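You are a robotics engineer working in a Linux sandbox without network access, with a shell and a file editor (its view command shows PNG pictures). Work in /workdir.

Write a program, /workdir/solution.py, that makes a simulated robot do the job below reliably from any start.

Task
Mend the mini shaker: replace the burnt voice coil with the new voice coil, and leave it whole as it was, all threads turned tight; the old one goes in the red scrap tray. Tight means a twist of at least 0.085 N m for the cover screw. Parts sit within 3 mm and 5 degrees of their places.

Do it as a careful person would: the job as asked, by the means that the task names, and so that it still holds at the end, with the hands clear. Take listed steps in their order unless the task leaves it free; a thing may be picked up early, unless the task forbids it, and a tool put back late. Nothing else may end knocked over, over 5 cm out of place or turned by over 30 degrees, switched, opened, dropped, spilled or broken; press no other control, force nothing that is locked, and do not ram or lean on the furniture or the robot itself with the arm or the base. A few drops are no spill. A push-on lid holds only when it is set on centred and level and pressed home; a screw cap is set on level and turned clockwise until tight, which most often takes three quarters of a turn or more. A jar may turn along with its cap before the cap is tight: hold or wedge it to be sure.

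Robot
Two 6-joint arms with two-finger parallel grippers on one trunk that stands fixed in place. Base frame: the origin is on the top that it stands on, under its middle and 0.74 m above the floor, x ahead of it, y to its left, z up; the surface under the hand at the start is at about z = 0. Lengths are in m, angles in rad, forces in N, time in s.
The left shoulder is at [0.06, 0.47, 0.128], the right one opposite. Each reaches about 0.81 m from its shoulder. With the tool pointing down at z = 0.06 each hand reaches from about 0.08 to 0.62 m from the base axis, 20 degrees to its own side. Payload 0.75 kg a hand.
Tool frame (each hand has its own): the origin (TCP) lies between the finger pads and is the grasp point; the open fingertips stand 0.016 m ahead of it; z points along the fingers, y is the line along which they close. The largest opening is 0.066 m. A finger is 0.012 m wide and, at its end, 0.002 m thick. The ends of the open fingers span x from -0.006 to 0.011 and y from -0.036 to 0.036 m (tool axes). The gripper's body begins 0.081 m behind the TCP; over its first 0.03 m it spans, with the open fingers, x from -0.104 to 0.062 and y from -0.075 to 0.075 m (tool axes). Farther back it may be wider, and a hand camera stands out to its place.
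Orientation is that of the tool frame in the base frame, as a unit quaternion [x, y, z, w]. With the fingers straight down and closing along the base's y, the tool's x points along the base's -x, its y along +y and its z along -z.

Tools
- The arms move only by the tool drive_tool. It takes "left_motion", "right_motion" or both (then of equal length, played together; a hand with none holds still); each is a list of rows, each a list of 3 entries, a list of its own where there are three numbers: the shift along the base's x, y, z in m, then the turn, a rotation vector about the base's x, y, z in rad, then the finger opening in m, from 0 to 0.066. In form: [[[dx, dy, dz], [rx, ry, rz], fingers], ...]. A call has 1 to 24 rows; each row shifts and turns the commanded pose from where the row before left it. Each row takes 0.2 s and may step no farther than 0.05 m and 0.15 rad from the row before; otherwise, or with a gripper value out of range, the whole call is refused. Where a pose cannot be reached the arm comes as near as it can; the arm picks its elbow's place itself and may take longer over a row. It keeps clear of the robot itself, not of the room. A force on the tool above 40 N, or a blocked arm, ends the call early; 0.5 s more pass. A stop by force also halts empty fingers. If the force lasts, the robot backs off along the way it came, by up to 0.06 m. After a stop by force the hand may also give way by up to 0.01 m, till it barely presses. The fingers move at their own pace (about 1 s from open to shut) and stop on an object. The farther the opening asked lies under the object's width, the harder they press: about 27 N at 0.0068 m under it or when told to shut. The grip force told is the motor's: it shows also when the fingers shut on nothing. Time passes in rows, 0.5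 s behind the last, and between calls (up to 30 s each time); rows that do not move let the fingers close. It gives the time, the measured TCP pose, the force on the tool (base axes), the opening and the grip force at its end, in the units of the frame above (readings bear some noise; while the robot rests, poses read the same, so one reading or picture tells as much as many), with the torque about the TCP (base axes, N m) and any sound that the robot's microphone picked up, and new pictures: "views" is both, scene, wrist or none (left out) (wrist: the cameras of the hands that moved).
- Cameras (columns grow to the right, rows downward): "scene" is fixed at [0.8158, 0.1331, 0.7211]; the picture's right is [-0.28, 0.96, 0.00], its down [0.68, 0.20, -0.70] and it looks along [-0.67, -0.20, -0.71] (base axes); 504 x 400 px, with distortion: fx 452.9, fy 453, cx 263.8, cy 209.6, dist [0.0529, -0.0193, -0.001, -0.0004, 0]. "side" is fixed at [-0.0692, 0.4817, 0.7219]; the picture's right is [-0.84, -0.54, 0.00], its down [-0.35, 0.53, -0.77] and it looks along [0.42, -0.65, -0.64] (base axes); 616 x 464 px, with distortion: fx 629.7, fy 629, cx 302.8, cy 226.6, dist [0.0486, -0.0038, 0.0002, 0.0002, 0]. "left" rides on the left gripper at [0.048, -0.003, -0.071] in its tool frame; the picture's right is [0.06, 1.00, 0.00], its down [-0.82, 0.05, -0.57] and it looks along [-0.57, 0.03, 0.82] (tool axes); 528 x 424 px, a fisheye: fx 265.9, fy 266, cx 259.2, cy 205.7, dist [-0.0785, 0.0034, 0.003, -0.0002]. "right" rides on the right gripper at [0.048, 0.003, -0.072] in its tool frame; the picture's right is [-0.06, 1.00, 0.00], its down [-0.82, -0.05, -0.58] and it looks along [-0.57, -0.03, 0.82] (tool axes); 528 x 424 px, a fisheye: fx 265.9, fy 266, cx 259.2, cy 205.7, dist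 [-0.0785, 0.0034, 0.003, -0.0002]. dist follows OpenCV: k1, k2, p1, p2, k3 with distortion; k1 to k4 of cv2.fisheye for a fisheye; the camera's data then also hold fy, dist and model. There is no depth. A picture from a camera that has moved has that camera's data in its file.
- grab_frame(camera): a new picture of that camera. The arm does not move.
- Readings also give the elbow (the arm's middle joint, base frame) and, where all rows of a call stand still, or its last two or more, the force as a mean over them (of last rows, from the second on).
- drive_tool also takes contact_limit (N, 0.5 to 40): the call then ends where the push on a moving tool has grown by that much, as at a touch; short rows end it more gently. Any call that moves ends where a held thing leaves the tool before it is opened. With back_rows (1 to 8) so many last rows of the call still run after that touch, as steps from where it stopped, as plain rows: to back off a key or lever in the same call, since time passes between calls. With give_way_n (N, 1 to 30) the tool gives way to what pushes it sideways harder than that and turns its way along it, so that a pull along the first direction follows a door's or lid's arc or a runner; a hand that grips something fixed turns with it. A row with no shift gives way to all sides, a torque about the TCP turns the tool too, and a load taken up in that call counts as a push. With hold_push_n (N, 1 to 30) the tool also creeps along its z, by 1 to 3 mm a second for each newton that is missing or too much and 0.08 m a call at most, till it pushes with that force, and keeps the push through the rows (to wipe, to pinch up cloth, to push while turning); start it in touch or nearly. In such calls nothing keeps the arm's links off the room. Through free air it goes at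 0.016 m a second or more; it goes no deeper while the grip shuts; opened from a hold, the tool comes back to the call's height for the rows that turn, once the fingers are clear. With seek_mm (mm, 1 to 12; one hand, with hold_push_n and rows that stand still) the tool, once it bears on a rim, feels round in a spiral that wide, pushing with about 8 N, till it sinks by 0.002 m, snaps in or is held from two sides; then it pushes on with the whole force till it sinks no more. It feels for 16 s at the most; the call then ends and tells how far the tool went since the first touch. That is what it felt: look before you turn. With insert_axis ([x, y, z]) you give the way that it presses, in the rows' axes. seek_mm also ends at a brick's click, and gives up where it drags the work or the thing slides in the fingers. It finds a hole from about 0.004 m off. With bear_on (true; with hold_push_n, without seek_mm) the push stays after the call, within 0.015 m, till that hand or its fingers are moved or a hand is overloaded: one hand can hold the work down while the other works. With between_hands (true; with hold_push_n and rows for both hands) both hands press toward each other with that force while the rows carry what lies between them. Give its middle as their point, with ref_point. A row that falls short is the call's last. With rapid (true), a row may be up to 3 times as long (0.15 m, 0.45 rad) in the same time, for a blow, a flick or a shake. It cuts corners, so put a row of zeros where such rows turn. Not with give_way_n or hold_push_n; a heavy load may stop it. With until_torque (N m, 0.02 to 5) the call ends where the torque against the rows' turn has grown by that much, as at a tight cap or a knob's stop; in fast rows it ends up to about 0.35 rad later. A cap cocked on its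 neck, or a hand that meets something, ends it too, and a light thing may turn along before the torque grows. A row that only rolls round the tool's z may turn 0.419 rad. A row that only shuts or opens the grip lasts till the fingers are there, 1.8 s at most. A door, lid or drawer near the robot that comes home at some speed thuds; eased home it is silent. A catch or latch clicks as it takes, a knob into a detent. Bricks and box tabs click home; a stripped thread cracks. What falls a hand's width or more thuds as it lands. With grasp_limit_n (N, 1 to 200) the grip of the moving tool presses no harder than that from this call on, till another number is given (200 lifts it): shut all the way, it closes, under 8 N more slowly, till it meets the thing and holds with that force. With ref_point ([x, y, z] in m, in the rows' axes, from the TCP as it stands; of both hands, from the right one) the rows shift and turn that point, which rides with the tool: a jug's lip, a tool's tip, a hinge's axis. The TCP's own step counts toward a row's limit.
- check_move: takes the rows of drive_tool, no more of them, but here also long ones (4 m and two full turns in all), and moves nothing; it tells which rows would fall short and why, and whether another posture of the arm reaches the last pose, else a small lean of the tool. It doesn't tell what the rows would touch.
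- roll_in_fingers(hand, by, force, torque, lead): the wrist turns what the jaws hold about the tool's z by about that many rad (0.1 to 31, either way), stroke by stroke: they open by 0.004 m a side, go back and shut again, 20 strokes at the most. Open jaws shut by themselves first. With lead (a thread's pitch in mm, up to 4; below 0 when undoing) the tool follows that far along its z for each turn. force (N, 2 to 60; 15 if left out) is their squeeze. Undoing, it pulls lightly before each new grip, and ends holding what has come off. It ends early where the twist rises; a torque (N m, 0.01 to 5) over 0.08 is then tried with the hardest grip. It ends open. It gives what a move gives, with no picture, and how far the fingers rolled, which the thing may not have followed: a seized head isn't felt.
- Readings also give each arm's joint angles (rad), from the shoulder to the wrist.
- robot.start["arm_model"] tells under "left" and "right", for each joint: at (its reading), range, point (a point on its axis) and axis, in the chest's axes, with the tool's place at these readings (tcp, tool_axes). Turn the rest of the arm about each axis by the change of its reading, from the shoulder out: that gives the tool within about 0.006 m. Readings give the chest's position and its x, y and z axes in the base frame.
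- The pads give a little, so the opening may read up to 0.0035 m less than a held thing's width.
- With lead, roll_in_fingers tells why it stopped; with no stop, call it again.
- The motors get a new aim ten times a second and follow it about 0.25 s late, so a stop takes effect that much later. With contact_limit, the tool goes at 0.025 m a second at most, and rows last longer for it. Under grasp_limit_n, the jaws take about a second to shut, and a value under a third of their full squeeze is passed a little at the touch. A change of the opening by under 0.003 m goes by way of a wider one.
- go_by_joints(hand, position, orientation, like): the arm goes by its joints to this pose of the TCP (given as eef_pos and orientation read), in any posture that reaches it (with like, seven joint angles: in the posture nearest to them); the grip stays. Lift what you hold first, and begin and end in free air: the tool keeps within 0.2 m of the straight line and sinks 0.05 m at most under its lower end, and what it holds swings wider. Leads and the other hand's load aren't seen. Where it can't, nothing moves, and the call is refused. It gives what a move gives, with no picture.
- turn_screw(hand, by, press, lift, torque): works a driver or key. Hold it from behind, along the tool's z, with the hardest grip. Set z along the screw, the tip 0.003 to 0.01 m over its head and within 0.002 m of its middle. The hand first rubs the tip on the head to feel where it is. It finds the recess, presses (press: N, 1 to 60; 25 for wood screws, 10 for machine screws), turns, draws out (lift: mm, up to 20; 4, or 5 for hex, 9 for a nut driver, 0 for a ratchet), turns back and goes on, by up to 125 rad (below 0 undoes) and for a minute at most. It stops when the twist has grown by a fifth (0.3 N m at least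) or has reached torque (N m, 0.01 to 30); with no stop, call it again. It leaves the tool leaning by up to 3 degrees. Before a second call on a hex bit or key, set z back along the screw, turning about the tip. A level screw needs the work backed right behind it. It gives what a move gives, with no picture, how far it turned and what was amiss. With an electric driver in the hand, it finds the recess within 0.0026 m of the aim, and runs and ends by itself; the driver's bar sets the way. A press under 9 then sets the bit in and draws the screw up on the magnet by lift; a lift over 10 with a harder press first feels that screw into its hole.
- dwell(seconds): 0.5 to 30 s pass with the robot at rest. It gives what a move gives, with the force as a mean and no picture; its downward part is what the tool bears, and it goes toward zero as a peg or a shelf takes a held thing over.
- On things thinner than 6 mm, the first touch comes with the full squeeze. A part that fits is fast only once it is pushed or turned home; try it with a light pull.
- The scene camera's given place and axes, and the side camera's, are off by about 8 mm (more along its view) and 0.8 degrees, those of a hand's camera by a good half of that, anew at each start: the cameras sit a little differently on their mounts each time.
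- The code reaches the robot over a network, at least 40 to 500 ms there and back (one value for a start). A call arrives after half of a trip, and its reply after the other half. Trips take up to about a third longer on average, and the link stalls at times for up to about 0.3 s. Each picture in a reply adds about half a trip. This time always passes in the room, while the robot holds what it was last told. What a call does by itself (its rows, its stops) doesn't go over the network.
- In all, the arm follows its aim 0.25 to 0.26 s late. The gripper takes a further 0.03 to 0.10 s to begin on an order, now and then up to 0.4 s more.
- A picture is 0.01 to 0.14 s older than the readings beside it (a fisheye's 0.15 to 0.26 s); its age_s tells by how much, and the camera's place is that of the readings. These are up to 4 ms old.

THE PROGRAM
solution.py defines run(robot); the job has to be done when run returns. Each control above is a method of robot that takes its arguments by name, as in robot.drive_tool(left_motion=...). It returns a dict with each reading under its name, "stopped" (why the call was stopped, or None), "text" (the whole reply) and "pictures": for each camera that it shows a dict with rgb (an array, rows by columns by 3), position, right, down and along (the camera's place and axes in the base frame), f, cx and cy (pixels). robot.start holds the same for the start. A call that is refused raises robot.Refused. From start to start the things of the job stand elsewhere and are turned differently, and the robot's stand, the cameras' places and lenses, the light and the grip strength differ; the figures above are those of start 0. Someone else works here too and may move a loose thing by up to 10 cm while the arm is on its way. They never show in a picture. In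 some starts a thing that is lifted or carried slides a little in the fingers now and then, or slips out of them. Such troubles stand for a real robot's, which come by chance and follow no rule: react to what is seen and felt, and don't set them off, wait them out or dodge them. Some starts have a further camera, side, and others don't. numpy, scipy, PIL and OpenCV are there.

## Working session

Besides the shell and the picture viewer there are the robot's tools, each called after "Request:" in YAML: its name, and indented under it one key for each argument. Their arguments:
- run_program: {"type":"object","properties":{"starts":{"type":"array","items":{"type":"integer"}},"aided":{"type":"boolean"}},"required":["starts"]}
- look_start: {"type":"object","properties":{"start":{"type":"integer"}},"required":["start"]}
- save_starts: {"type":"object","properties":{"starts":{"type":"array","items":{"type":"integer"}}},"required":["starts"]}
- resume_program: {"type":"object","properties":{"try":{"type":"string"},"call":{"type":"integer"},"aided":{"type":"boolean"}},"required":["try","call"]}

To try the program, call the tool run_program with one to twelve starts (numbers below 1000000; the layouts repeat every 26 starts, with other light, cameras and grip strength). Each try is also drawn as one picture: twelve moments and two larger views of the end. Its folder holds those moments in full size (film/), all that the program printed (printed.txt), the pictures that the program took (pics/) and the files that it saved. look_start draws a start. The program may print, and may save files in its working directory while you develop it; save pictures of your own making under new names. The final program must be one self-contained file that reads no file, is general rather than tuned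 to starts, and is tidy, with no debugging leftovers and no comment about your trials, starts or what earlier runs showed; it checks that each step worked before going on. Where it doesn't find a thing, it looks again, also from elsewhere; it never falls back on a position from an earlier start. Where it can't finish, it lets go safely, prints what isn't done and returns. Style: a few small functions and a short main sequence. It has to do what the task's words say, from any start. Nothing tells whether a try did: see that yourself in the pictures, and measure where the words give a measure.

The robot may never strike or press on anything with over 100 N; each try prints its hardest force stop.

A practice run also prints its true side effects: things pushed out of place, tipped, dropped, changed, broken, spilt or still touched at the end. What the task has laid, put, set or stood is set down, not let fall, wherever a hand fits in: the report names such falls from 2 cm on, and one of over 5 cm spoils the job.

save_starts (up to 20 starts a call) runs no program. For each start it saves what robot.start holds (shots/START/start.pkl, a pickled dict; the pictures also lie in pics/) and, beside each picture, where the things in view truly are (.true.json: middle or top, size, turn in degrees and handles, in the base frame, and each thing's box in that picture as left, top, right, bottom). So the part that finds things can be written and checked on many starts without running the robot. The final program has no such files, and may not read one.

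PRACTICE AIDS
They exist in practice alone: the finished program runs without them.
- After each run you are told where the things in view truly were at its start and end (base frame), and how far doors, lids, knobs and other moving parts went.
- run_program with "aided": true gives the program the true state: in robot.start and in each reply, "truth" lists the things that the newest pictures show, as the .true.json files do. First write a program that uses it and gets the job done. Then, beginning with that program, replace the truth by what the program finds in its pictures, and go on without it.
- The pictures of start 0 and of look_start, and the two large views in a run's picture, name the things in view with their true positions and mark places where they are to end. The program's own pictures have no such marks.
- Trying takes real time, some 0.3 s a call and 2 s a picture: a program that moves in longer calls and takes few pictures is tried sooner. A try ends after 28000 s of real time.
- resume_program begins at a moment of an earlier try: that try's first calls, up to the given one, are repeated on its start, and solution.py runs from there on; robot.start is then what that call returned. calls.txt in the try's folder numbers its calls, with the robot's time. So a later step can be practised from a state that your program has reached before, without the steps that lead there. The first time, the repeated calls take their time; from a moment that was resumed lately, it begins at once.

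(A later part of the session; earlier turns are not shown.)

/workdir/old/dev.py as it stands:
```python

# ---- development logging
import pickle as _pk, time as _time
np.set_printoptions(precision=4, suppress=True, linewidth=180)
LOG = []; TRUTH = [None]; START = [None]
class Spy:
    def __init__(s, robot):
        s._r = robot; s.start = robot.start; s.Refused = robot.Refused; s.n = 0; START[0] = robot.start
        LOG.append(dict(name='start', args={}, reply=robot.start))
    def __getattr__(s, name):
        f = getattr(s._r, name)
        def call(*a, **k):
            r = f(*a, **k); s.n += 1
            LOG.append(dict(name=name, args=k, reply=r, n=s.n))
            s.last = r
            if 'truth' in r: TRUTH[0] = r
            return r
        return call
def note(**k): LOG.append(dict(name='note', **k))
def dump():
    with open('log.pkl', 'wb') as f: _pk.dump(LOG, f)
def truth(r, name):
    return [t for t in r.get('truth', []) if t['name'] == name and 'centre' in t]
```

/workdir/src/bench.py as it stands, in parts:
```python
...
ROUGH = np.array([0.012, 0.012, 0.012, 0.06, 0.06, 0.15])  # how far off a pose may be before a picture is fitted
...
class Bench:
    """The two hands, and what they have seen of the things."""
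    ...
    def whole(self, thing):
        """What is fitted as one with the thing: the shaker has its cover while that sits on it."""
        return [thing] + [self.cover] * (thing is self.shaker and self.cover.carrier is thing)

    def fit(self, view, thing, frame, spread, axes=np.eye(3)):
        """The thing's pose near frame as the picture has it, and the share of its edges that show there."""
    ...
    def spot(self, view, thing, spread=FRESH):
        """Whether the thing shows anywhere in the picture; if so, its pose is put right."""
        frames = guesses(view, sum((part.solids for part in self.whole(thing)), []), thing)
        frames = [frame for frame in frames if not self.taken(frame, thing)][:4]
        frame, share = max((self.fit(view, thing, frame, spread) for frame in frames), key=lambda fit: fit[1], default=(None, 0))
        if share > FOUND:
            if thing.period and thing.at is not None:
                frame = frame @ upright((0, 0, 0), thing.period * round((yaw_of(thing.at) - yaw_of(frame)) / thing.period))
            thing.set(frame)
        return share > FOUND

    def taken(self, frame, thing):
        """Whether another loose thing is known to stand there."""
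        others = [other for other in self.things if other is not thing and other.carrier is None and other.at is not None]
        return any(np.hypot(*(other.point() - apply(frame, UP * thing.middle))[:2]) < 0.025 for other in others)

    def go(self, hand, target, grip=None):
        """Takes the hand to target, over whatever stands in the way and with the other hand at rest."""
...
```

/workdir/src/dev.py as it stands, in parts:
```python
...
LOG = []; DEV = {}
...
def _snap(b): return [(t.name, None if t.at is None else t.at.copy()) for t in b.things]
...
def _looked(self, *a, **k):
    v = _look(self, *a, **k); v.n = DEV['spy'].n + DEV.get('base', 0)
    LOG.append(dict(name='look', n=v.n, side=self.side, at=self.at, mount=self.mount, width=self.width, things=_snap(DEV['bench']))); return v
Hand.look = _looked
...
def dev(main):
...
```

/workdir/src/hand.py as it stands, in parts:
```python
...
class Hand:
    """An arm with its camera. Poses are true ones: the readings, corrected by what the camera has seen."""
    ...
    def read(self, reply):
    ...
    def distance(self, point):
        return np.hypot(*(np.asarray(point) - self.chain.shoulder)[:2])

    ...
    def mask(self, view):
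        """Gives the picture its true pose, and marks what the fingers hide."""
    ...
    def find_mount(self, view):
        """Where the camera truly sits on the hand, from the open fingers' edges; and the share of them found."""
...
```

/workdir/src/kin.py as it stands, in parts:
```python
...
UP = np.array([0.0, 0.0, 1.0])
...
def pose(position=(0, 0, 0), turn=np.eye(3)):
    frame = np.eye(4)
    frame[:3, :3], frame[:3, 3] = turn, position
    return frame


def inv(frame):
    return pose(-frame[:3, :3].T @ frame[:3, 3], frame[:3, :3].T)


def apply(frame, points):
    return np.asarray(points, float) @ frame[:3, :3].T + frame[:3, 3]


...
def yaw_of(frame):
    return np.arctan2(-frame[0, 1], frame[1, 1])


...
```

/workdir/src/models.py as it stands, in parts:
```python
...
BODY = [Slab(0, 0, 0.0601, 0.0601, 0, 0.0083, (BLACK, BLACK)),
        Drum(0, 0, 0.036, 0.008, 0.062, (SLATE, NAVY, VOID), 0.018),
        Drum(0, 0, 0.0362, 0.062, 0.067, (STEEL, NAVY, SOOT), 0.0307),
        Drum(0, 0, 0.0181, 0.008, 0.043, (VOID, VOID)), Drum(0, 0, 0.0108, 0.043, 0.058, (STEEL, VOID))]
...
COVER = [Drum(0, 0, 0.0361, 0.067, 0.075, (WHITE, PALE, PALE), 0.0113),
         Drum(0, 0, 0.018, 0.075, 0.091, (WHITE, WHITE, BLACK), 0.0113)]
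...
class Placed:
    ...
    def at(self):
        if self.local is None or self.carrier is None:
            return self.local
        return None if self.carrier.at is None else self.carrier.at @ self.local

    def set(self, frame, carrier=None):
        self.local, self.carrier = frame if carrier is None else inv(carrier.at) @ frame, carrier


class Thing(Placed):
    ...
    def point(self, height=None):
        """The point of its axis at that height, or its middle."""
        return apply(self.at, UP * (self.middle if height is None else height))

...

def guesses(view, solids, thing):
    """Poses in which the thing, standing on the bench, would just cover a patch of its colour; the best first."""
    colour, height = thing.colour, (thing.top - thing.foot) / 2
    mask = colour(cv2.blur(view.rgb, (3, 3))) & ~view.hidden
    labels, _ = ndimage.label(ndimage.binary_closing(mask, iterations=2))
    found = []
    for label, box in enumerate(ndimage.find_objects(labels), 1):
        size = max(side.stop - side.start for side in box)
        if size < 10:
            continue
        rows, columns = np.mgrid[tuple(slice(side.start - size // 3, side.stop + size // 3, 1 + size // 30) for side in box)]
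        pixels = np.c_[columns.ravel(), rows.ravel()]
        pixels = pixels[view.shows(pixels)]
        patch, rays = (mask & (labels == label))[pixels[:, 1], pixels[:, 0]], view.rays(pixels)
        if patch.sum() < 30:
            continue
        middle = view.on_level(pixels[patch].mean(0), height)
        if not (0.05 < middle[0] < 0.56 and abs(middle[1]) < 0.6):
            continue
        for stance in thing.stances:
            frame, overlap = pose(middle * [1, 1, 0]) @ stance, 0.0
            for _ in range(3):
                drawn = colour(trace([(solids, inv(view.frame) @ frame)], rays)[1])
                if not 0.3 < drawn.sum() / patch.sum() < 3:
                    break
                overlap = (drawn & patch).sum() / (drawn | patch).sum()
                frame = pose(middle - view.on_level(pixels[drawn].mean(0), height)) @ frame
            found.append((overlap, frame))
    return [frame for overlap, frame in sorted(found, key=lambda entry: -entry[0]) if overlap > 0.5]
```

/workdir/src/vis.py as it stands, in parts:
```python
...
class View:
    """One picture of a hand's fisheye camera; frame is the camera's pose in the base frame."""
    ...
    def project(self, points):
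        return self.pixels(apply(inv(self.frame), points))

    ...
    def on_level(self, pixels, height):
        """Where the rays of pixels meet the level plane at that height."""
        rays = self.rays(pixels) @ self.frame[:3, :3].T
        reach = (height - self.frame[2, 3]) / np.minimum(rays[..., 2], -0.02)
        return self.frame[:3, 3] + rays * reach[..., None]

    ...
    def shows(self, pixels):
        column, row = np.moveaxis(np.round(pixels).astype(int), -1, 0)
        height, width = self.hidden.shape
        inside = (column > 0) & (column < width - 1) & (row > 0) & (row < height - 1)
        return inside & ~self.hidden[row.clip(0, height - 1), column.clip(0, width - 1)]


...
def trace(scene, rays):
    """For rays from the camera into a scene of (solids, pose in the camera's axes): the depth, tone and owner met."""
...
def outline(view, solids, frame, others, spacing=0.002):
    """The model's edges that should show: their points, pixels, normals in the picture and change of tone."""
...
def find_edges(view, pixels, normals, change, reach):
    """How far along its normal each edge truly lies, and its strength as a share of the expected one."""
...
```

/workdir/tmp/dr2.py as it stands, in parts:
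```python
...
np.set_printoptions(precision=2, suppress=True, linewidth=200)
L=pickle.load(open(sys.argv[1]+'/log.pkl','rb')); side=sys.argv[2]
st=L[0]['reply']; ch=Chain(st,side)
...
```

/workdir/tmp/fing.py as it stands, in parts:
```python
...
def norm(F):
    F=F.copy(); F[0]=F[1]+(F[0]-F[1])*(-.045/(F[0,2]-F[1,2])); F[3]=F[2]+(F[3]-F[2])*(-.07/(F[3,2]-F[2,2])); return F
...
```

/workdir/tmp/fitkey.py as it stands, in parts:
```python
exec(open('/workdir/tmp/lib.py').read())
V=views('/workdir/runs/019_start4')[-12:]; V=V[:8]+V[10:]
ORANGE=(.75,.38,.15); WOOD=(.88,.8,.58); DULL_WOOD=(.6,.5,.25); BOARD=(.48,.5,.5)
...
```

```bash
cd /workdir && for s in 2 3 5 8; do echo == $s; grep -v '^ \|Traceback' runs/024_start$s/say.txt | cut -c1-150 | head -36; done; ls runs/024_start2/pics | head -30 | tr '\n' ' '
```

```text
== 2
[4 6]   fit shaker 0.64 at [ 302.4 -101.4   31. ] yaw 47 tilt 2.3 moved [ 6.8 10.8 -7.   2.3  0.3  2.3]
[4 6]   fit shaker 0.41 at [ 306.8 -102.8   28.1] yaw 133 tilt 4.1 moved [10.1 10.4 -9.9 -3.4 -2.2 -2.2]
[4 6]   fit shaker 0.65 at [ 302.1 -102.    31.9] yaw 47 tilt 2.5 moved [  6.9  10.1  -6.1   2.4   0.5 -12.7]
[4 6]   fit shaker 0.50 at [ 304.3 -112.5   39.6] yaw 134 tilt 6.3 moved [  8.8   1.    1.6   1.9  -6.  -16.3]
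[6 11]   fit shaker 0.40 at [567.9 -18.3  40. ] yaw 60 tilt 5.6 moved [ -5.9 -16.9   2.    3.2  -4.6   0.4]
[6 11]   fit shaker 0.33 at [589.1  -3.3  25.3] yaw 75 tilt 6.6 moved [ 15.9  -3.3 -12.7   6.3  -2.1  -0.1]
[6 11]   fit shaker 0.41 at [570.4 -16.7  38.8] yaw 155 tilt 6.9 moved [ -3.5 -15.5   0.8   3.9  -5.7   4.6]
[6 11]   fit shaker 0.42 at [589.7  -3.1  24.4] yaw 164 tilt 5.8 moved [ 15.5  -3.7 -13.6   5.4  -2.1  -0.9]
[8 16]   fit shaker 0.61 at [ 308.6 -103.3   36.1] yaw 46 tilt 0.5 moved [ 1.9  5.1 -1.9  0.3 -0.5  1.3]
[8 16]   fit shaker 0.45 at [ 308.8 -103.1   35.9] yaw 137 tilt 0.6 moved [ 1.   6.1 -2.1  0.3 -0.5  1.7]
[8 16]   fit shaker 0.45 at [ 308.8 -103.1   35.9] yaw 137 tilt 0.5 moved [  2.4   4.9  -2.1   0.4  -0.4 -13.3]
[8 16]   fit shaker 0.61 at [ 308.6 -103.3   36.1] yaw 46 tilt 0.5 moved [  1.6   4.9  -1.9   0.3  -0.4 -13.7]
[10 22]   fit shaker 0.94 at [ 305.6 -104.6   43.7] yaw 47 tilt 0.7 moved [-0.3  0.7  5.7 -0.4  0.6  0.4]
[13 30]   fit shaker 0.97 at [308.7 -99.9  38.1] yaw 46 tilt 0.9 moved [-2.2 -0.9  0.1 -0.5  0.8  0. ]
[15 35]   fit shaker 0.93 at [ 310.8 -100.    38. ] yaw 46 tilt 0.4 moved [-0.4 -0.5 -0.  -0.4  0.1  0.1]
[17 38]   fit shaker 0.98 at [ 310.6 -100.9   38.6] yaw 46 tilt 0.2 moved [-0.1 -1.5  0.6 -0.2  0.2  0. ]
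[20 48]   fit shaker 0.41 at [570.8   1.9   2.1] yaw 58 tilt 4.7 moved [ 27.9  -0.1 -35.9  -0.    4.7  -2.3]
[20 48]   fit shaker 0.29 at [562.2   2.1  17.2] yaw 53 tilt 6.5 moved [ 16.7  -0.5 -20.8   6.4  -0.6   8.1]
[20 48]   fit shaker 0.39 at [572.1   0.5   0.9] yaw 147 tilt 5.3 moved [ 27.2  -3.1 -37.1  -0.6   5.2  -3.4]
[20 48]   fit shaker 0.39 at [569.7   0.7   2.8] yaw 146 tilt 5.1 moved [ 24.2  -2.8 -35.2  -0.5   5.1  10.7]
[22 51]   fit shaker 0.53 at [303.2 -85.8  26.5] yaw 49 tilt 5.5 moved [  7.3  -9.  -11.5   3.3   4.4   4.4]
[22 51]   fit shaker 0.48 at [303.3 -86.   26.9] yaw 140 tilt 6.5 moved [  9.9  -8.2 -11.1   4.2   5.    4.6]
[22 51]   fit shaker 0.25 at [576.5  -9.9  -0.6] yaw 145 tilt 3.4 moved [ 38.1 -10.1 -38.6  -3.1   1.4  -5.2]
[22 51]   fit shaker 0.27 at [567.3  -6.1  13.3] yaw 46 tilt 5.6 moved [ 30.2  -5.  -24.7   1.1  -5.5   1.5]
[24 58]   fit shaker 0.41 at [588.3  15.1   4.6] yaw 51 tilt 5.1 moved [ 40.8   2.4 -33.4   3.2  -4.    5.6]
[24 58]   fit shaker 0.42 at [587.5  15.6   4.8] yaw 51 tilt 5.0 moved [ 39.7   0.8 -33.2   3.9  -3.1  -8.8]
[24 58]   fit shaker 0.41 at [588.3  15.2   4.4] yaw 141 tilt 4.6 moved [ 41.    0.3 -33.6   3.2  -3.3  -9.1]
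[24 58]   fit shaker 0.29 at [579.1  16.7   9. ] yaw 138 tilt 3.2 moved [ 33.9   2.8 -29.   -3.1  -1.    3.2]
[29 72]   fit shaker 0.53 at [582.2   6.3  14.7] yaw 52 tilt 1.0 moved [ 24.3   2.1 -23.3  -0.9   0.6   7.4]
[29 72]   fit shaker 0.41 at [571.1  10.   22.4] yaw 136 tilt 5.4 moved [ 14.5   5.4 -15.6  -3.4  -4.2   0.7]
[29 72]   fit shaker 0.41 at [572.    5.8  22.5] yaw 144 tilt 3.0 moved [ 16.7  -0.5 -15.5   2.4  -1.8  -6.1]
[29 72]   fit shaker 0.47 at [579.9   6.4  15.6] yaw 54 tilt 0.8 moved [ 25.2   0.4 -22.4  -0.7   0.4  -5.7]
[31 77]   fit shaker 0.39 at [569.2   0.2  -0.1] yaw 145 tilt 6.6 moved [ 25.2  -2.7 -38.1  -0.6   6.6  10.1]
[31 77]   fit shaker 0.30 at [561.4   1.6  14.9] yaw 53 tilt 6.2 moved [ 17.3  -0.7 -23.1   6.1   1.1   7.9]
[31 77]   fit shaker 0.29 at [556.8   1.1  16.4] yaw 55 tilt 5.0 moved [ 14.4  -1.1 -21.6   3.2   3.9  -5.5]
[31 77]   fit shaker 0.24 at [560.7  -4.1  14. ] yaw 150 tilt 2.5 moved [ 17.2  -7.6 -24.   -1.6   1.9  -0.5]
== 3
[6 9]   fit shaker 0.71 at [ 328.5 -107.    29.1] yaw 126 tilt 2.2 moved [-5.9 16.8 -8.9 -0.3 -2.1  5.5]
[6 9]   fit shaker 0.51 at [ 328.5 -106.    28.2] yaw 36 tilt 2.4 moved [-4.7 16.8 -9.8 -0.7 -2.3 -9.4]
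[6 9]   fit shaker 0.55 at [ 328.5 -105.9   28.7] yaw 125 tilt 2.8 moved [-6.7 17.2 -9.3 -1.5 -2.4 -9.9]
[6 9]   fit shaker 0.51 at [ 328.5 -106.    28.2] yaw 36 tilt 2.4 moved [-3.6 18.3 -9.8 -1.  -2.2  5.6]
[8 13]   fit shaker 0.25 at [586.1  64.1  23.2] yaw 147 tilt 8.5 moved [  7.5   5.9 -14.8   6.    6.   12. ]
[8 13]   fit shaker 0.23 at [595.   69.   14.1] yaw 53 tilt 7.2 moved [ 12.7  10.2 -23.9   4.1   6.   -6.9]
[8 13]   fit shaker 0.25 at [594.5  68.7  14.4] yaw 53 tilt 7.1 moved [ 13.9  10.3 -23.6   4.5   5.4   7.7]
[8 13]   fit shaker 0.25 at [585.6  63.3  24.3] yaw 147 tilt 8.5 moved [  5.7   5.1 -13.7   5.    6.9  -3.4]
[12 22]   fit shaker 0.38 at [568.7  73.5  27.6] yaw 62 tilt 10.0 moved [ -2.4   6.2 -10.4   2.4   9.7   2. ]
[12 22]   fit shaker 0.55 at [567.3  74.   27.3] yaw 156 tilt 12.0 moved [ -2.    7.1 -10.7   3.1  11.6   5.8]
[12 22]   fit shaker 0.43 at [568.7  75.3  27.4] yaw 63 tilt 10.0 moved [ -2.5   7.3 -10.6   4.7   8.8 -11.6]
[12 22]   fit shaker 0.56 at [566.1  73.2  28.9] yaw 155 tilt 11.8 moved [-3.7  7.3 -9.1  4.7 10.9 19.9]
[17 34]   fit shaker 0.34 at [590.8  70.8  31.2] yaw 152 tilt 1.4 moved [ 1.1  0.9 -6.8  1.3  0.3  2.2]
[17 34]   fit shaker 0.27 at [602.5  75.4  29.8] yaw 59 tilt 4.4 moved [10.4  4.2 -8.2  3.9  2.1 -1.3]
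[17 34]   fit shaker 0.24 at [595.7  73.4  34. ] yaw 149 tilt 6.2 moved [  4.6   1.7  -4.    6.2   0.3 -16.1]
[17 34]   fit shaker 0.24 at [602.6  75.9  24.3] yaw 55 tilt 1.1 moved [ 11.9   4.9 -13.7  -0.9   0.6   9.9]
[20 39]   fit shaker 0.23 at [594.3  69.5  15.7] yaw 55 tilt 7.7 moved [ 13.3   8.7 -22.3   5.2   5.7   9.5]
[20 39]   fit shaker 0.19 at [591.5  69.5  15.3] yaw 148 tilt 8.2 moved [ 11.8   9.3 -22.7   3.4   7.6  12.3]
[20 39]   fit shaker 0.22 at [596.3  69.8  15.1] yaw 53 tilt 7.3 moved [ 14.3   9.3 -22.9   4.2   6.   -7. ]
[20 39]   fit shaker 0.24 at [597.8  58.4  22.5] yaw 56 tilt 6.2 moved [ 14.1  -2.6 -15.5   5.    3.6 -19.5]
[24 48]   fit shaker 0.42 at [571.2  75.3  26. ] yaw 63 tilt 9.5 moved [ -1.3   8.7 -12.    5.5   7.8   2.5]
[24 48]   fit shaker 0.59 at [569.1  73.7  26.7] yaw 156 tilt 12.1 moved [ -1.8   7.4 -11.3   3.3  11.6   5.4]
[24 48]   fit shaker 0.45 at [568.1  72.1  28.7] yaw 65 tilt 12.5 moved [-4.4  4.8 -9.3  2.  12.4 -9.4]
[24 48]   fit shaker 0.56 at [568.4  73.1  27.9] yaw 155 tilt 12.0 moved [ -3.    8.  -10.1   5.1  10.9  19.9]
[29 60]   fit shaker 0.27 at [603.6  76.5  28. ] yaw 57 tilt 4.2 moved [ 11.7   6.1 -10.    3.4   2.4  -3.4]
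[29 60]   fit shaker 0.33 at [590.4  70.4  30.3] yaw 152 tilt 1.3 moved [ 1.8  1.  -7.7  1.   0.8  1.8]
[29 60]   fit shaker 0.25 at [603.6  76.5  22.7] yaw 55 tilt 0.4 moved [ 13.4   6.1 -15.3  -0.1  -0.4   9.9]
[29 60]   fit shaker 0.30 at [590.9  70.7  31.4] yaw 151 tilt 2.4 moved [  0.8   0.1  -6.6   2.    1.2 -13.7]
<run_path>.Trouble: the right hand's camera can't make out the shaker

[29 60] END cpu 14
== 5
[4 5]   fit shaker 1.00 at [ 363.3 -162.    35.9] yaw 77 tilt 1.2 moved [ 10.8  -5.   -2.1  -1.    0.6 -12.8]
[4 5]   fit shaker 1.00 at [ 363.4 -161.8   35.8] yaw -13 tilt 1.0 moved [ 10.6  -5.1  -2.2  -1.    0.3 -12.8]
[4 5]   fit shaker 1.00 at [ 362.6 -163.3   37.6] yaw 77 tilt 1.6 moved [ 9.9 -3.  -0.4 -1.3  0.9  2. ]
[4 5]   fit shaker 0.98 at [ 363.2 -160.2   35.1] yaw 167 tilt 1.7 moved [10.5 -0.2 -2.9 -0.9 -1.4  2.3]
[6 10]   fit shaker 0.26 at [592.2 -23.7   9.3] yaw 51 tilt 8.2 moved [ 18.1   9.2 -28.7   3.4   7.5   6.1]
[6 10]   fit shaker 0.23 at [593.  -23.6   8.5] yaw 144 tilt 9.5 moved [ 20.3  10.4 -29.5   4.9   8.1   8.8]
[6 10]   fit shaker 0.19 at [588.6 -33.5  21.6] yaw 52 tilt 4.9 moved [ 13.   -0.1 -16.4   2.2   4.4  -7.9]
[6 10]   fit shaker 0.26 at [595.5 -23.2   6.7] yaw 143 tilt 10.6 moved [ 21.6  10.  -31.3   3.3  10.1  -7. ]
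[8 14]   fit shaker 0.79 at [ 355.5 -157.3   37.2] yaw 78 tilt 3.5 moved [ 5.7  1.6 -0.8  2.7  2.3  2.6]
[8 14]   fit shaker 0.57 at [ 355.6 -157.1   36.9] yaw 168 tilt 3.5 moved [ 6.4  0.7 -1.1  2.6  2.3  2.6]
[8 14]   fit shaker 0.80 at [ 355.5 -157.3   37.2] yaw 78 tilt 3.5 moved [  4.2   1.5  -0.8   2.4   2.6 -12.4]
[8 14]   fit shaker 0.57 at [ 355.6 -157.1   36.9] yaw -12 tilt 3.5 moved [  6.1   0.8  -1.1   2.3   2.6 -12.3]
[10 20]   fit shaker 0.97 at [ 366.1 -169.9   42.8] yaw 79 tilt 0.9 moved [-1.4  1.1  4.8 -0.9 -0.1  0.1]
[13 27]   fit shaker 0.97 at [ 368.2 -164.3   37.8] yaw 80 tilt 0.6 moved [-0.6 -1.8 -0.2 -0.6  0.2 -0.2]
[15 31]   fit shaker 0.98 at [ 367.7 -162.3   37.6] yaw 80 tilt 0.2 moved [-0.2  0.1 -0.4 -0.2 -0.  -0. ]
[17 33]   fit shaker 1.00 at [ 368.2 -163.    38. ] yaw 80 tilt 0.2 moved [ 0.7 -0.8  0.  -0.2  0.1 -0.2]
[20 42]   fit shaker 0.39 at [578.8 -47.1   4.4] yaw 56 tilt 6.4 moved [ 24.4  -0.5 -33.6  -2.9   5.7  -3.5]
[20 42]   fit shaker 0.35 at [586.2 -47.9  -1.3] yaw 150 tilt 5.7 moved [ 30.8  -2.6 -39.3  -0.6   5.7   0.3]
[20 42]   fit shaker 0.27 at [571.1 -45.8  19.3] yaw 52 tilt 3.7 moved [ 15.1   0.9 -18.7   3.7   0.6   6.9]
[20 42]   fit shaker 0.24 at [566.8 -46.6  20.9] yaw 141 tilt 2.0 moved [  9.4  -1.1 -17.1  -0.    2.    6.2]
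[22 46]   fit shaker 0.82 at [  70.2 -522.    41.6] yaw 23 tilt 4.1 moved [ 18.1  -9.4   3.6   3.1  -2.8 -22.1]
[22 46]   fit shaker 0.82 at [  70.8 -520.9   42.1] yaw 113 tilt 4.2 moved [ 17.8  -9.6   4.1   3.1  -2.8 -22. ]
[22 46]   fit shaker 0.82 at [ 352.  -155.    35.2] yaw 87 tilt 6.9 moved [11.8 -0.4 -2.8 -3.5  6.  -2.7]
[22 46]   fit shaker 0.36 at [  41.5 -507.7   36.5] yaw 58 tilt 1.8 moved [-6.7  5.2 -1.5  0.7  1.6 -2.2]
<run_path>.Trouble: a place is out of the left hand's reach

[22 46] END cpu 8
== 8
[6 8]   fit shaker 0.52 at [357.6 -90.3  31.8] yaw 29 tilt 2.3 moved [-2.3 10.9 -6.2 -1.6 -1.7 -1.1]
[6 8]   fit shaker 0.60 at [357.7 -90.3  32.1] yaw 119 tilt 2.7 moved [-4.5  9.4 -5.9 -2.1 -1.7 -1.5]
[6 8]   fit shaker 0.63 at [357.6 -90.9  32.3] yaw 119 tilt 2.1 moved [-4.1 11.  -5.7 -1.4 -1.6 13.6]
[6 8]   fit shaker 0.52 at [357.6 -90.3  31.8] yaw 29 tilt 2.4 moved [-2.5 11.2 -6.2 -1.8 -1.5 13.9]
[8 13]   fit shaker 0.16 at [551.9  25.   29.6] yaw 47 tilt 3.4 moved [  7.3  -8.7  -8.4   0.6   3.3 -12.5]
[8 13]   fit shaker 0.15 at [556.   41.9  11.1] yaw 135 tilt 7.3 moved [ 12.    9.7 -26.9   3.2   6.5  15. ]
[8 13]   fit shaker 0.15 at [557.   41.3  10.6] yaw 44 tilt 6.8 moved [ 13.2   8.4 -27.4   1.9   6.5  -0.3]
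[8 13]   fit shaker 0.19 at [557.8  41.1  10.4] yaw 137 tilt 10.6 moved [ 15.5   8.2 -27.6   4.2   9.7   2.1]
[10 17]   fit shaker 0.55 at [ 89.  492.3  33.1] yaw 64 tilt 9.3 moved [-2.2 -0.1 -4.9 -9.3  0.1  3.5]
[10 17]   fit shaker 0.51 at [ 82.3 491.8  34.9] yaw 139 tilt 5.4 moved [-7.4 -0.7 -3.1 -5.2  1.1  4.4]
[10 17]   fit shaker 0.59 at [ 89.4 492.4  33.3] yaw 152 tilt 9.0 moved [-1.4  0.4 -4.7 -9.  -0.   2.6]
[10 17]   fit shaker 0.50 at [ 82.4 490.8  35.3] yaw 49 tilt 5.3 moved [-7.8 -0.6 -2.7 -5.2  1.1  4.3]
[17 35]   fit shaker 0.22 at [555.4  48.   14. ] yaw 53 tilt 6.4 moved [ 10.6   8.1 -24.    0.5   6.4   8. ]
[17 35]   fit shaker 0.23 at [555.   47.9  14.5] yaw 53 tilt 6.6 moved [  8.9   7.9 -23.5   0.1   6.6  -6.5]
[17 35]   fit shaker 0.23 at [551.8  46.9  16.5] yaw 147 tilt 9.1 moved [  8.4   8.3 -21.5   0.8   9.1  11.4]
[17 35]   fit shaker 0.15 at [542.7  37.2  34.8] yaw 60 tilt 4.9 moved [ -5.   -3.9  -3.2   4.1   2.7 -14.7]
[19 39]   fit shaker 0.19 at [552.9  49.4   9.7] yaw 130 tilt 1.8 moved [  9.   14.8 -28.3   1.8   0.   10.5]
[19 39]   fit shaker 0.17 at [559.6  44.7   5.7] yaw 45 tilt 7.5 moved [ 15.7   9.6 -32.3   2.9   6.9  -0.1]
[19 39]   fit shaker 0.16 at [556.9  44.2   8.5] yaw 136 tilt 9.4 moved [ 14.3   9.1 -29.5   2.    9.2   0.7]
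[19 39]   fit shaker 0.20 at [559.1  48.4   1.8] yaw 44 tilt 3.3 moved [ 15.1  13.1 -36.2   2.9   1.7  14.2]
[21 43]   fit shaker 0.62 at [ 88.8 487.4  32.8] yaw 154 tilt 10.2 moved [  1.   -0.   -5.2 -10.1  -1.    4.5]
[21 43]   fit shaker 0.52 at [ 78.7 486.4  35.2] yaw 139 tilt 5.1 moved [-8.5 -0.9 -2.8 -5.   1.1  3.9]
[21 43]   fit shaker 0.58 at [ 87.4 486.9  33.2] yaw 64 tilt 9.7 moved [-0.7 -1.3 -4.8 -9.7 -0.6  3.6]
[21 43]   fit shaker 0.66 at [ 99.8 492.6  31.7] yaw 65 tilt 11.3 moved [ 12.4   4.3  -6.3  -9.6  -5.9 -10.3]
<run_path>.Trouble: a place is out of the right hand's reach

[21 43] END cpu 12
000_left.json 000_left.png 000_right.json 000_right.png 000_scene.json 000_scene.png 000_side.json 000_side.png 005_right.json 005_right.png 008_right.json 008_right.png 010_right.json 010_right.png 013_right.json 013_right.png 017_right.json 017_right.png 020_right.json 020_right.png 022_right.json 022_right.png 026_left.json 026_left.png 029_left.json 029_left.png 032_left.json 032_left.png 036_left.json 036_left.png 
```

```bash
cd /workdir && head -9 runs/024_start2/calls.txt | cut -c1-150; cat > tmp/lib.py <<'E'
import pickle,sys,glob,json,os
from PIL import Image
for f in ('kin','vis','models','hand','bench'): exec(open(f'/workdir/src/{f}.py').read())
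np.set_printoptions(precision=2, suppress=True, linewidth=200)
def mm(g): return np.r_[g[:3]*1e3, np.degrees(g[3:])].round(1)
class _R: start=pickle.load(open('/workdir/shots/0/start.pkl','rb'))
def load(run):
    """bench, views (each with .entry, .fits)"""
    run=run if run.startswith('/') else '/workdir/runs/'+run
    L=pickle.load(open(run+'/log.pkl','rb')); b=Bench(_R); V=[]
    files=sorted((f for f in glob.glob(run+'/pics/*.json') if not os.path.basename(f).startswith('000') and 'true' not in f), key=lambda f:int(os.path.basename(f).split('_')[0]))
    looks=[e for e in L if e['name']=='look']; files=files[-len(looks):]
    for e,f in zip(looks,files):
        d=json.load(open(f)); d['rgb']=np.array(Image.open(f[:-4]+'png').convert('RGB')); v=View(d); v.entry=e; v.n=e['n']; v.file=f
        v.fits=[x for x in L if x['name']=='fit' and x['n']==e['n']]
        h=b.right if e['side']=='right' else b.left; h.mount=e['mount']; h.width=e['width']; h.mask(v)
        v.frame=v.fits[0]['view'] if v.fits else e['at']@e['mount']; V.append(v)
    return b,V
def restore(b,things,whole=1):
    for t,(n,f) in zip(b.things,things): t.set(f)
    if whole==2: b.cover.set(b.cover.at,b.shaker)
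def thing(b,name): return [t for t in b.things if t.name==name][0]
def draw(v,pts=(),box=None,sc=1,shade=True):
    rgb=v.rgb.copy()
    if shade: rgb[v.hidden]=rgb[v.hidden]*.7+[0,0,.3]
    im=cv2.resize((rgb[:,:,::-1].clip(0,1)*255).astype(np.uint8),None,fx=sc,fy=sc,interpolation=cv2.INTER_CUBIC if sc>1 else cv2.INTER_AREA)
    for p,c in pts:
        for q in p: cv2.circle(im,tuple(np.round((q+.5)*sc-.5).astype(int)),1 if sc>1.5 else 0,c,-1)
    if box is not None:
        im=cv2.copyMakeBorder(im,1500,1500,1500,1500,cv2.BORDER_CONSTANT); b=(np.array(box)*sc+1500).astype(int); im=im[b[1]:b[3],b[0]:b[2]].copy()
    cv2.putText(im,str(v.n),(3,14),0,.5,(0,255,255),1)
    return im
def show(b,v,t,frame,half=90,sc=2):
    cam=inv(v.frame); w=b.whole(t); m=sum((p.solids for p in w),[]); others=[(o.solids,cam@o.at) for o in b.things if o.at is not None and o not in w]
    P,px,N,ch=outline(v,m,cam@frame,others); off,st=find_edges(v,px,N,ch,2); c=np.round(v.project(apply(frame,UP*t.middle))).clip(0,528)
    ok=(st>.25)&(abs(off)<.8)
    return draw(v,[(px[ok],(0,255,0)),(px[~ok],(0,0,255))],None if half is None else np.r_[c-half,c+half],sc)
def showfit(b,v,f,half=90,sc=2):
    restore(b,f['things'],f['whole']); ts=[t for t in b.things if t.name==f['thing']]; t=min(ts,key=lambda t:0 if t.at is None else np.linalg.norm(t.at[:3,3]-f['after'][:3,3]))
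    im=show(b,v,t,f['after'],half,sc); cv2.putText(im,'%s %.2f'%(f['thing'],f['share']),(45,14),0,.5,(0,255,255),1); return im
def sheet(ims,cols,name='/workdir/tmp/m.png'):
    h=max(i.shape[0] for i in ims); w=max(i.shape[1] for i in ims); W=np.zeros((h*((len(ims)+cols-1)//cols),w*cols,3),np.uint8)
    for j,i in enumerate(ims): W[j//cols*h:j//cols*h+i.shape[0],j%cols*w:j%cols*w+i.shape[1]]=i
    cv2.imwrite(name,W)
E
python3 - <<'E'
exec(open('/workdir/tmp/lib.py').read())
b,V=load('024_start2'); b3,V3=load('024_start3')
sheet([draw(v,sc=.8) for v in V[:9]+V3[:3]],4)
E
```

```text
1 1.9 s go_by_joints
2 4.1 s go_by_joints
3 5.9 s drive_tool
4 6.3 s grab_frame
5 11.2 s drive_tool
6 11.7 s grab_frame
7 15.8 s drive_tool
8 16.2 s grab_frame
9 22.4 s drive_tool
```

View /workdir/tmp/m.png

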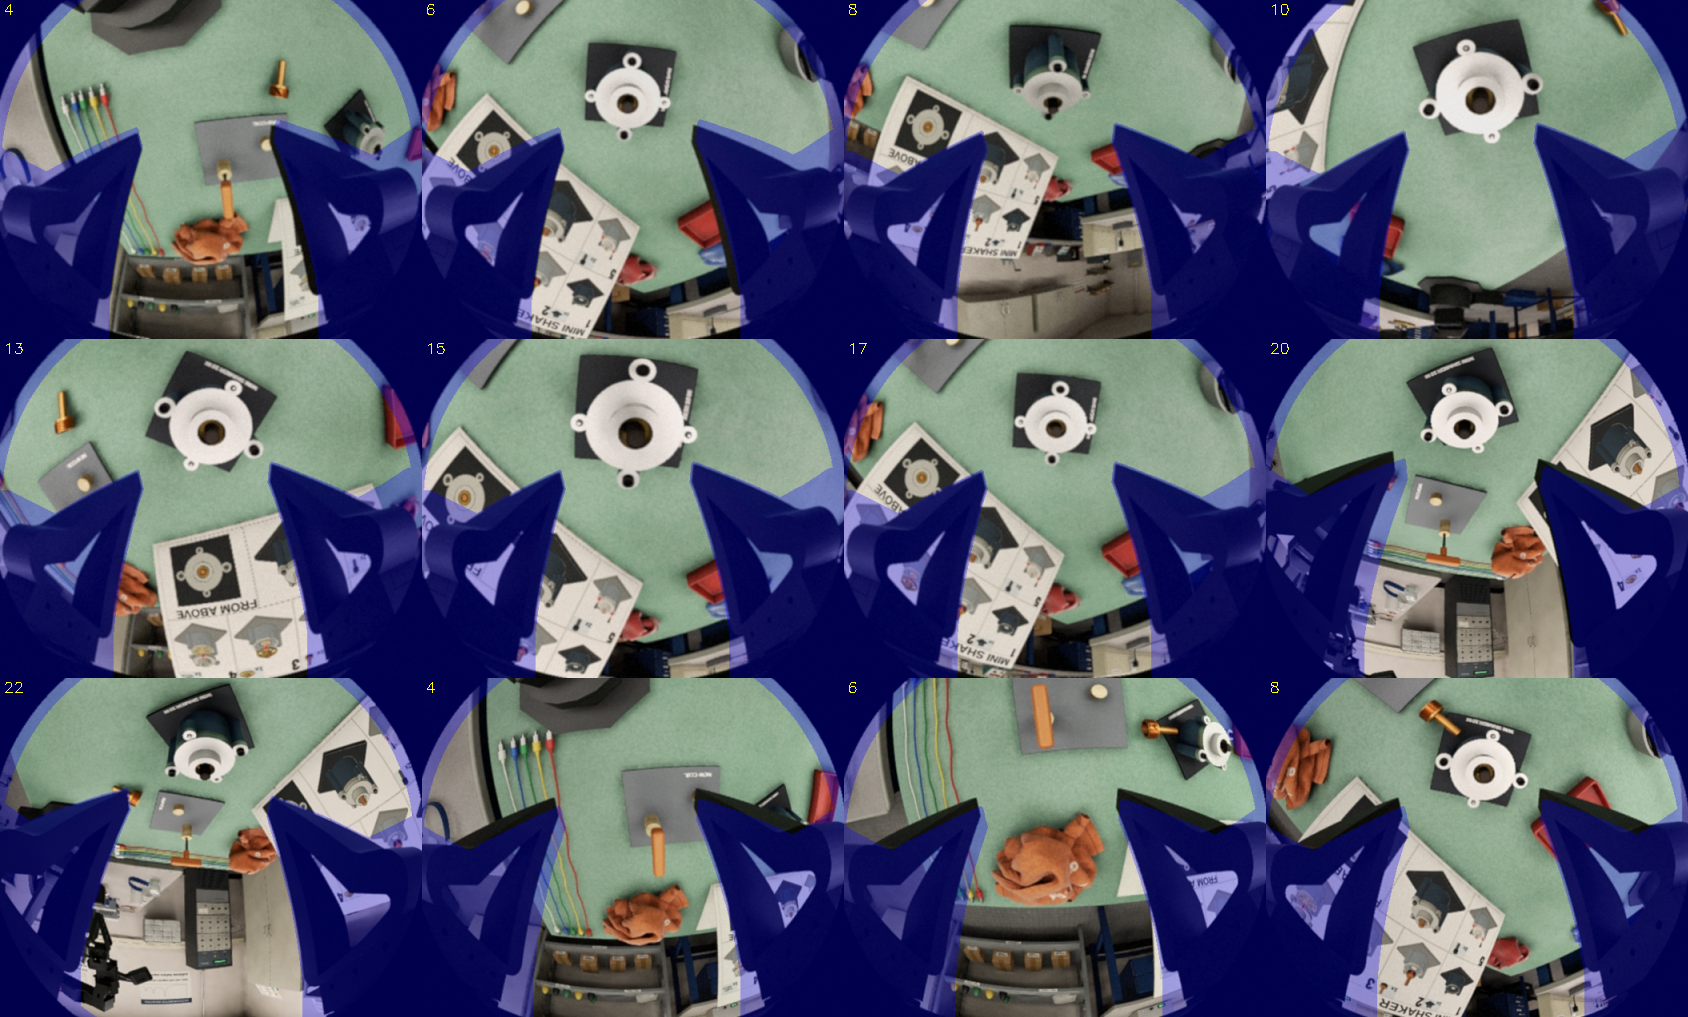

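```bash
cd /workdir && python3 - <<'E'
s=open('/workdir/src/models.py').read()
a=s.index('def guesses(')
s=s[:a]+'''def patches(view, colour):
    """Samples of each patch of a colour in the picture: pixels round it, and which of them belong to it."""
    mask, seen = colour(cv2.blur(view.rgb, (3, 3))) & ~view.hidden, set()
    for spread in (1, 6):
        labels = ndimage.label(ndimage.binary_dilation(mask, iterations=spread))[0] * mask
        for label, box in enumerate(ndimage.find_objects(labels), 1):
            size = max(side.stop - side.start for side in box)
            if size < 10 or str(box) in seen:
                continue
            seen.add(str(box))
            rows, columns = np.mgrid[tuple(slice(side.start - size // 3, side.stop + size // 3, 1 + size // 30) for side in box)]
            pixels = np.c_[columns.ravel(), rows.ravel()]
            pixels = pixels[view.shows(pixels)]
            inside = labels[pixels[:, 1], pixels[:, 0]] == label
            if inside.sum() > 30:
                yield pixels, inside


def guesses(view, solids, thing):
    """Poses in which the thing, standing on the bench, would just cover a patch of its colour; the best first."""
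    height, found = (thing.top - thing.foot) / 2, []
    for pixels, inside in patches(view, thing.colour):
        middle, rays = view.on_level(pixels[inside].mean(0), height), view.rays(pixels)
        if not (0.03 < middle[0] < 0.56 and abs(middle[1]) < 0.6):
            continue
        for stance in thing.stances:
            frame, overlap = pose(middle * [1, 1, 0]) @ stance, 0.0
            for _ in range(3):
                drawn = thing.colour(trace([(solids, inv(view.frame) @ frame)], rays)[1])
                if not 0.3 < drawn.sum() / inside.sum() < 3:
                    break
                overlap = (drawn & inside).sum() / (drawn | inside).sum()
                frame = pose(middle - view.on_level(pixels[drawn].mean(0), height)) @ frame
            if overlap > 0.45 and view.shows(view.project(apply(frame, UP * thing.middle))):
                found.append((overlap, frame))
    return [frame for _, frame in sorted(found, key=lambda entry: -entry[0])]
'''
open('/workdir/src/models.py','w').write(s)
s=open('/workdir/src/bench.py').read()
s=s.replace("[frame for frame in frames if not self.taken(frame, thing)][:4]","[frame for frame in frames if self.plausible(thing, apply(frame, UP * thing.middle))][:4]")
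a=s.index('    def taken('); b=s.index('    def go(')
s=s[:a]+'''    def plausible(self, thing, point):
        """Whether the point is on the working part of the bench, with no other loose thing known to stand there."""
        others = [other for other in self.things if other is not thing and other.carrier is None and other.at is not None]
        return point[0] < 0.52 and min(hand.distance(point) for hand in self.hands) > 0.14 \\
            and all(np.hypot(*(other.point() - point)[:2]) > 0.025 for other in others)

'''+s[b:]
open('/workdir/src/bench.py','w').write(s)
s=open('/workdir/src/dev.py').read()
s=s.replace("things=_snap(DEV['bench']))); return v","things=_snap(DEV['bench']))); v.entry = LOG[-1]; return v\n_mask = Hand.mask\ndef _masked(self, v):\n    if hasattr(v, 'entry'): v.entry['mount'] = self.mount\n    return _mask(self, v)\nHand.mask = _masked")
open('/workdir/src/dev.py','w').write(s)
E
cat > tmp/det.py <<'E'
exec(open('/workdir/tmp/lib.py').read())
import time
ims=[]
for run in sys.argv[1:]:
    b,V=load(run)
    for v in V[:9]:
        h=b.right if v.entry['side']=='right' else b.left
        v2=View(dict(json.load(open(v.file)),rgb=np.array(Image.open(v.file[:-4]+'png').convert('RGB'))))
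        h.told_mount=inv(v.entry['at'])@v.frame if v is V[0] else h.told_mount
        m,sh=h.find_mount(v2); h.mount=m; h.mask(v2); v2.frame=v.entry['at']@m; v2.n=v.n
        b.shaker.set(None); t=time.time(); G=guesses(v2,BODY+COVER,b.shaker); G=[f for f in G if b.plausible(b.shaker,f[:3,3])][:4]
        F=[b.fit(v2,b.shaker,f,ROUGH) for f in G]
        print(run,v.n,'mount %.2f'%sh,'%.1fs'%(time.time()-t),[(round(s,2),int(np.degrees(yaw_of(f)))) for f,s in F], F and max(F,key=lambda x:x[1])[0][:3,3].round(3))
        if F: ims.append(show(b,v2,b.shaker,max(F,key=lambda x:x[1])[0],80,2))
sheet(ims[:15],5)
E
python3 tmp/det.py 024_start2 024_start8
```

```text
024_start2 4 mount 0.93 0.9s [(np.float64(0.46), 129), (np.float64(0.63), 46), (np.float64(0.45), 129), (np.float64(0.46), 129)] [ 0.3  -0.11  0.  ]
024_start2 6 mount 0.88 1.1s [] []
024_start2 8 mount 0.76 1.0s [(np.float64(0.41), 136), (np.float64(0.44), 46), (np.float64(0.43), 136), (np.float64(0.43), 46)] [ 0.31 -0.1  -0.  ]
024_start2 10 mount 0.99 0.5s [(np.float64(0.82), 46)] [ 0.3  -0.1   0.01]
024_start2 13 mount 0.94 0.9s [] []
024_start2 15 mount 0.90 0.9s [(np.float64(0.07), 65), (np.float64(0.08), 139)] [ 0.32 -0.19  0.02]
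024_start2 17 mount 0.87 1.2s [(np.float64(0.07), 89), (np.float64(0.13), 1)] [ 0.3  -0.07 -0.01]
024_start2 20 mount 0.90 1.0s [(np.float64(0.73), 48), (np.float64(0.55), 139), (np.float64(0.73), 48), (np.float64(0.55), 139)] [ 0.3  -0.08 -0.01]
024_start2 22 mount 0.74 1.1s [(np.float64(0.73), 49), (np.float64(0.73), 49), (np.float64(0.44), 139), (np.float64(0.44), 139)] [ 0.3  -0.08 -0.01]
024_start8 4 mount 0.87 0.6s [] []
024_start8 6 mount 0.90 0.9s [(np.float64(0.52), 28), (np.float64(0.61), 118), (np.float64(0.65), 118), (np.float64(0.52), 28)] [ 0.36 -0.09 -0.01]
024_start8 8 mount 0.77 1.1s [(np.float64(0.7), 28), (np.float64(0.7), 28)] [ 0.34 -0.08 -0.  ]
024_start8 10 mount 0.71 0.9s [] []
024_start8 12 mount 0.98 0.7s [] []
024_start8 15 mount 0.93 1.5s [(np.float64(0.7), 28)] [ 0.34 -0.08 -0.  ]
024_start8 17 mount 0.83 1.8s [] []
024_start8 19 mount 0.85 1.0s [] []
024_start8 21 mount 0.69 0.9s [] []
```

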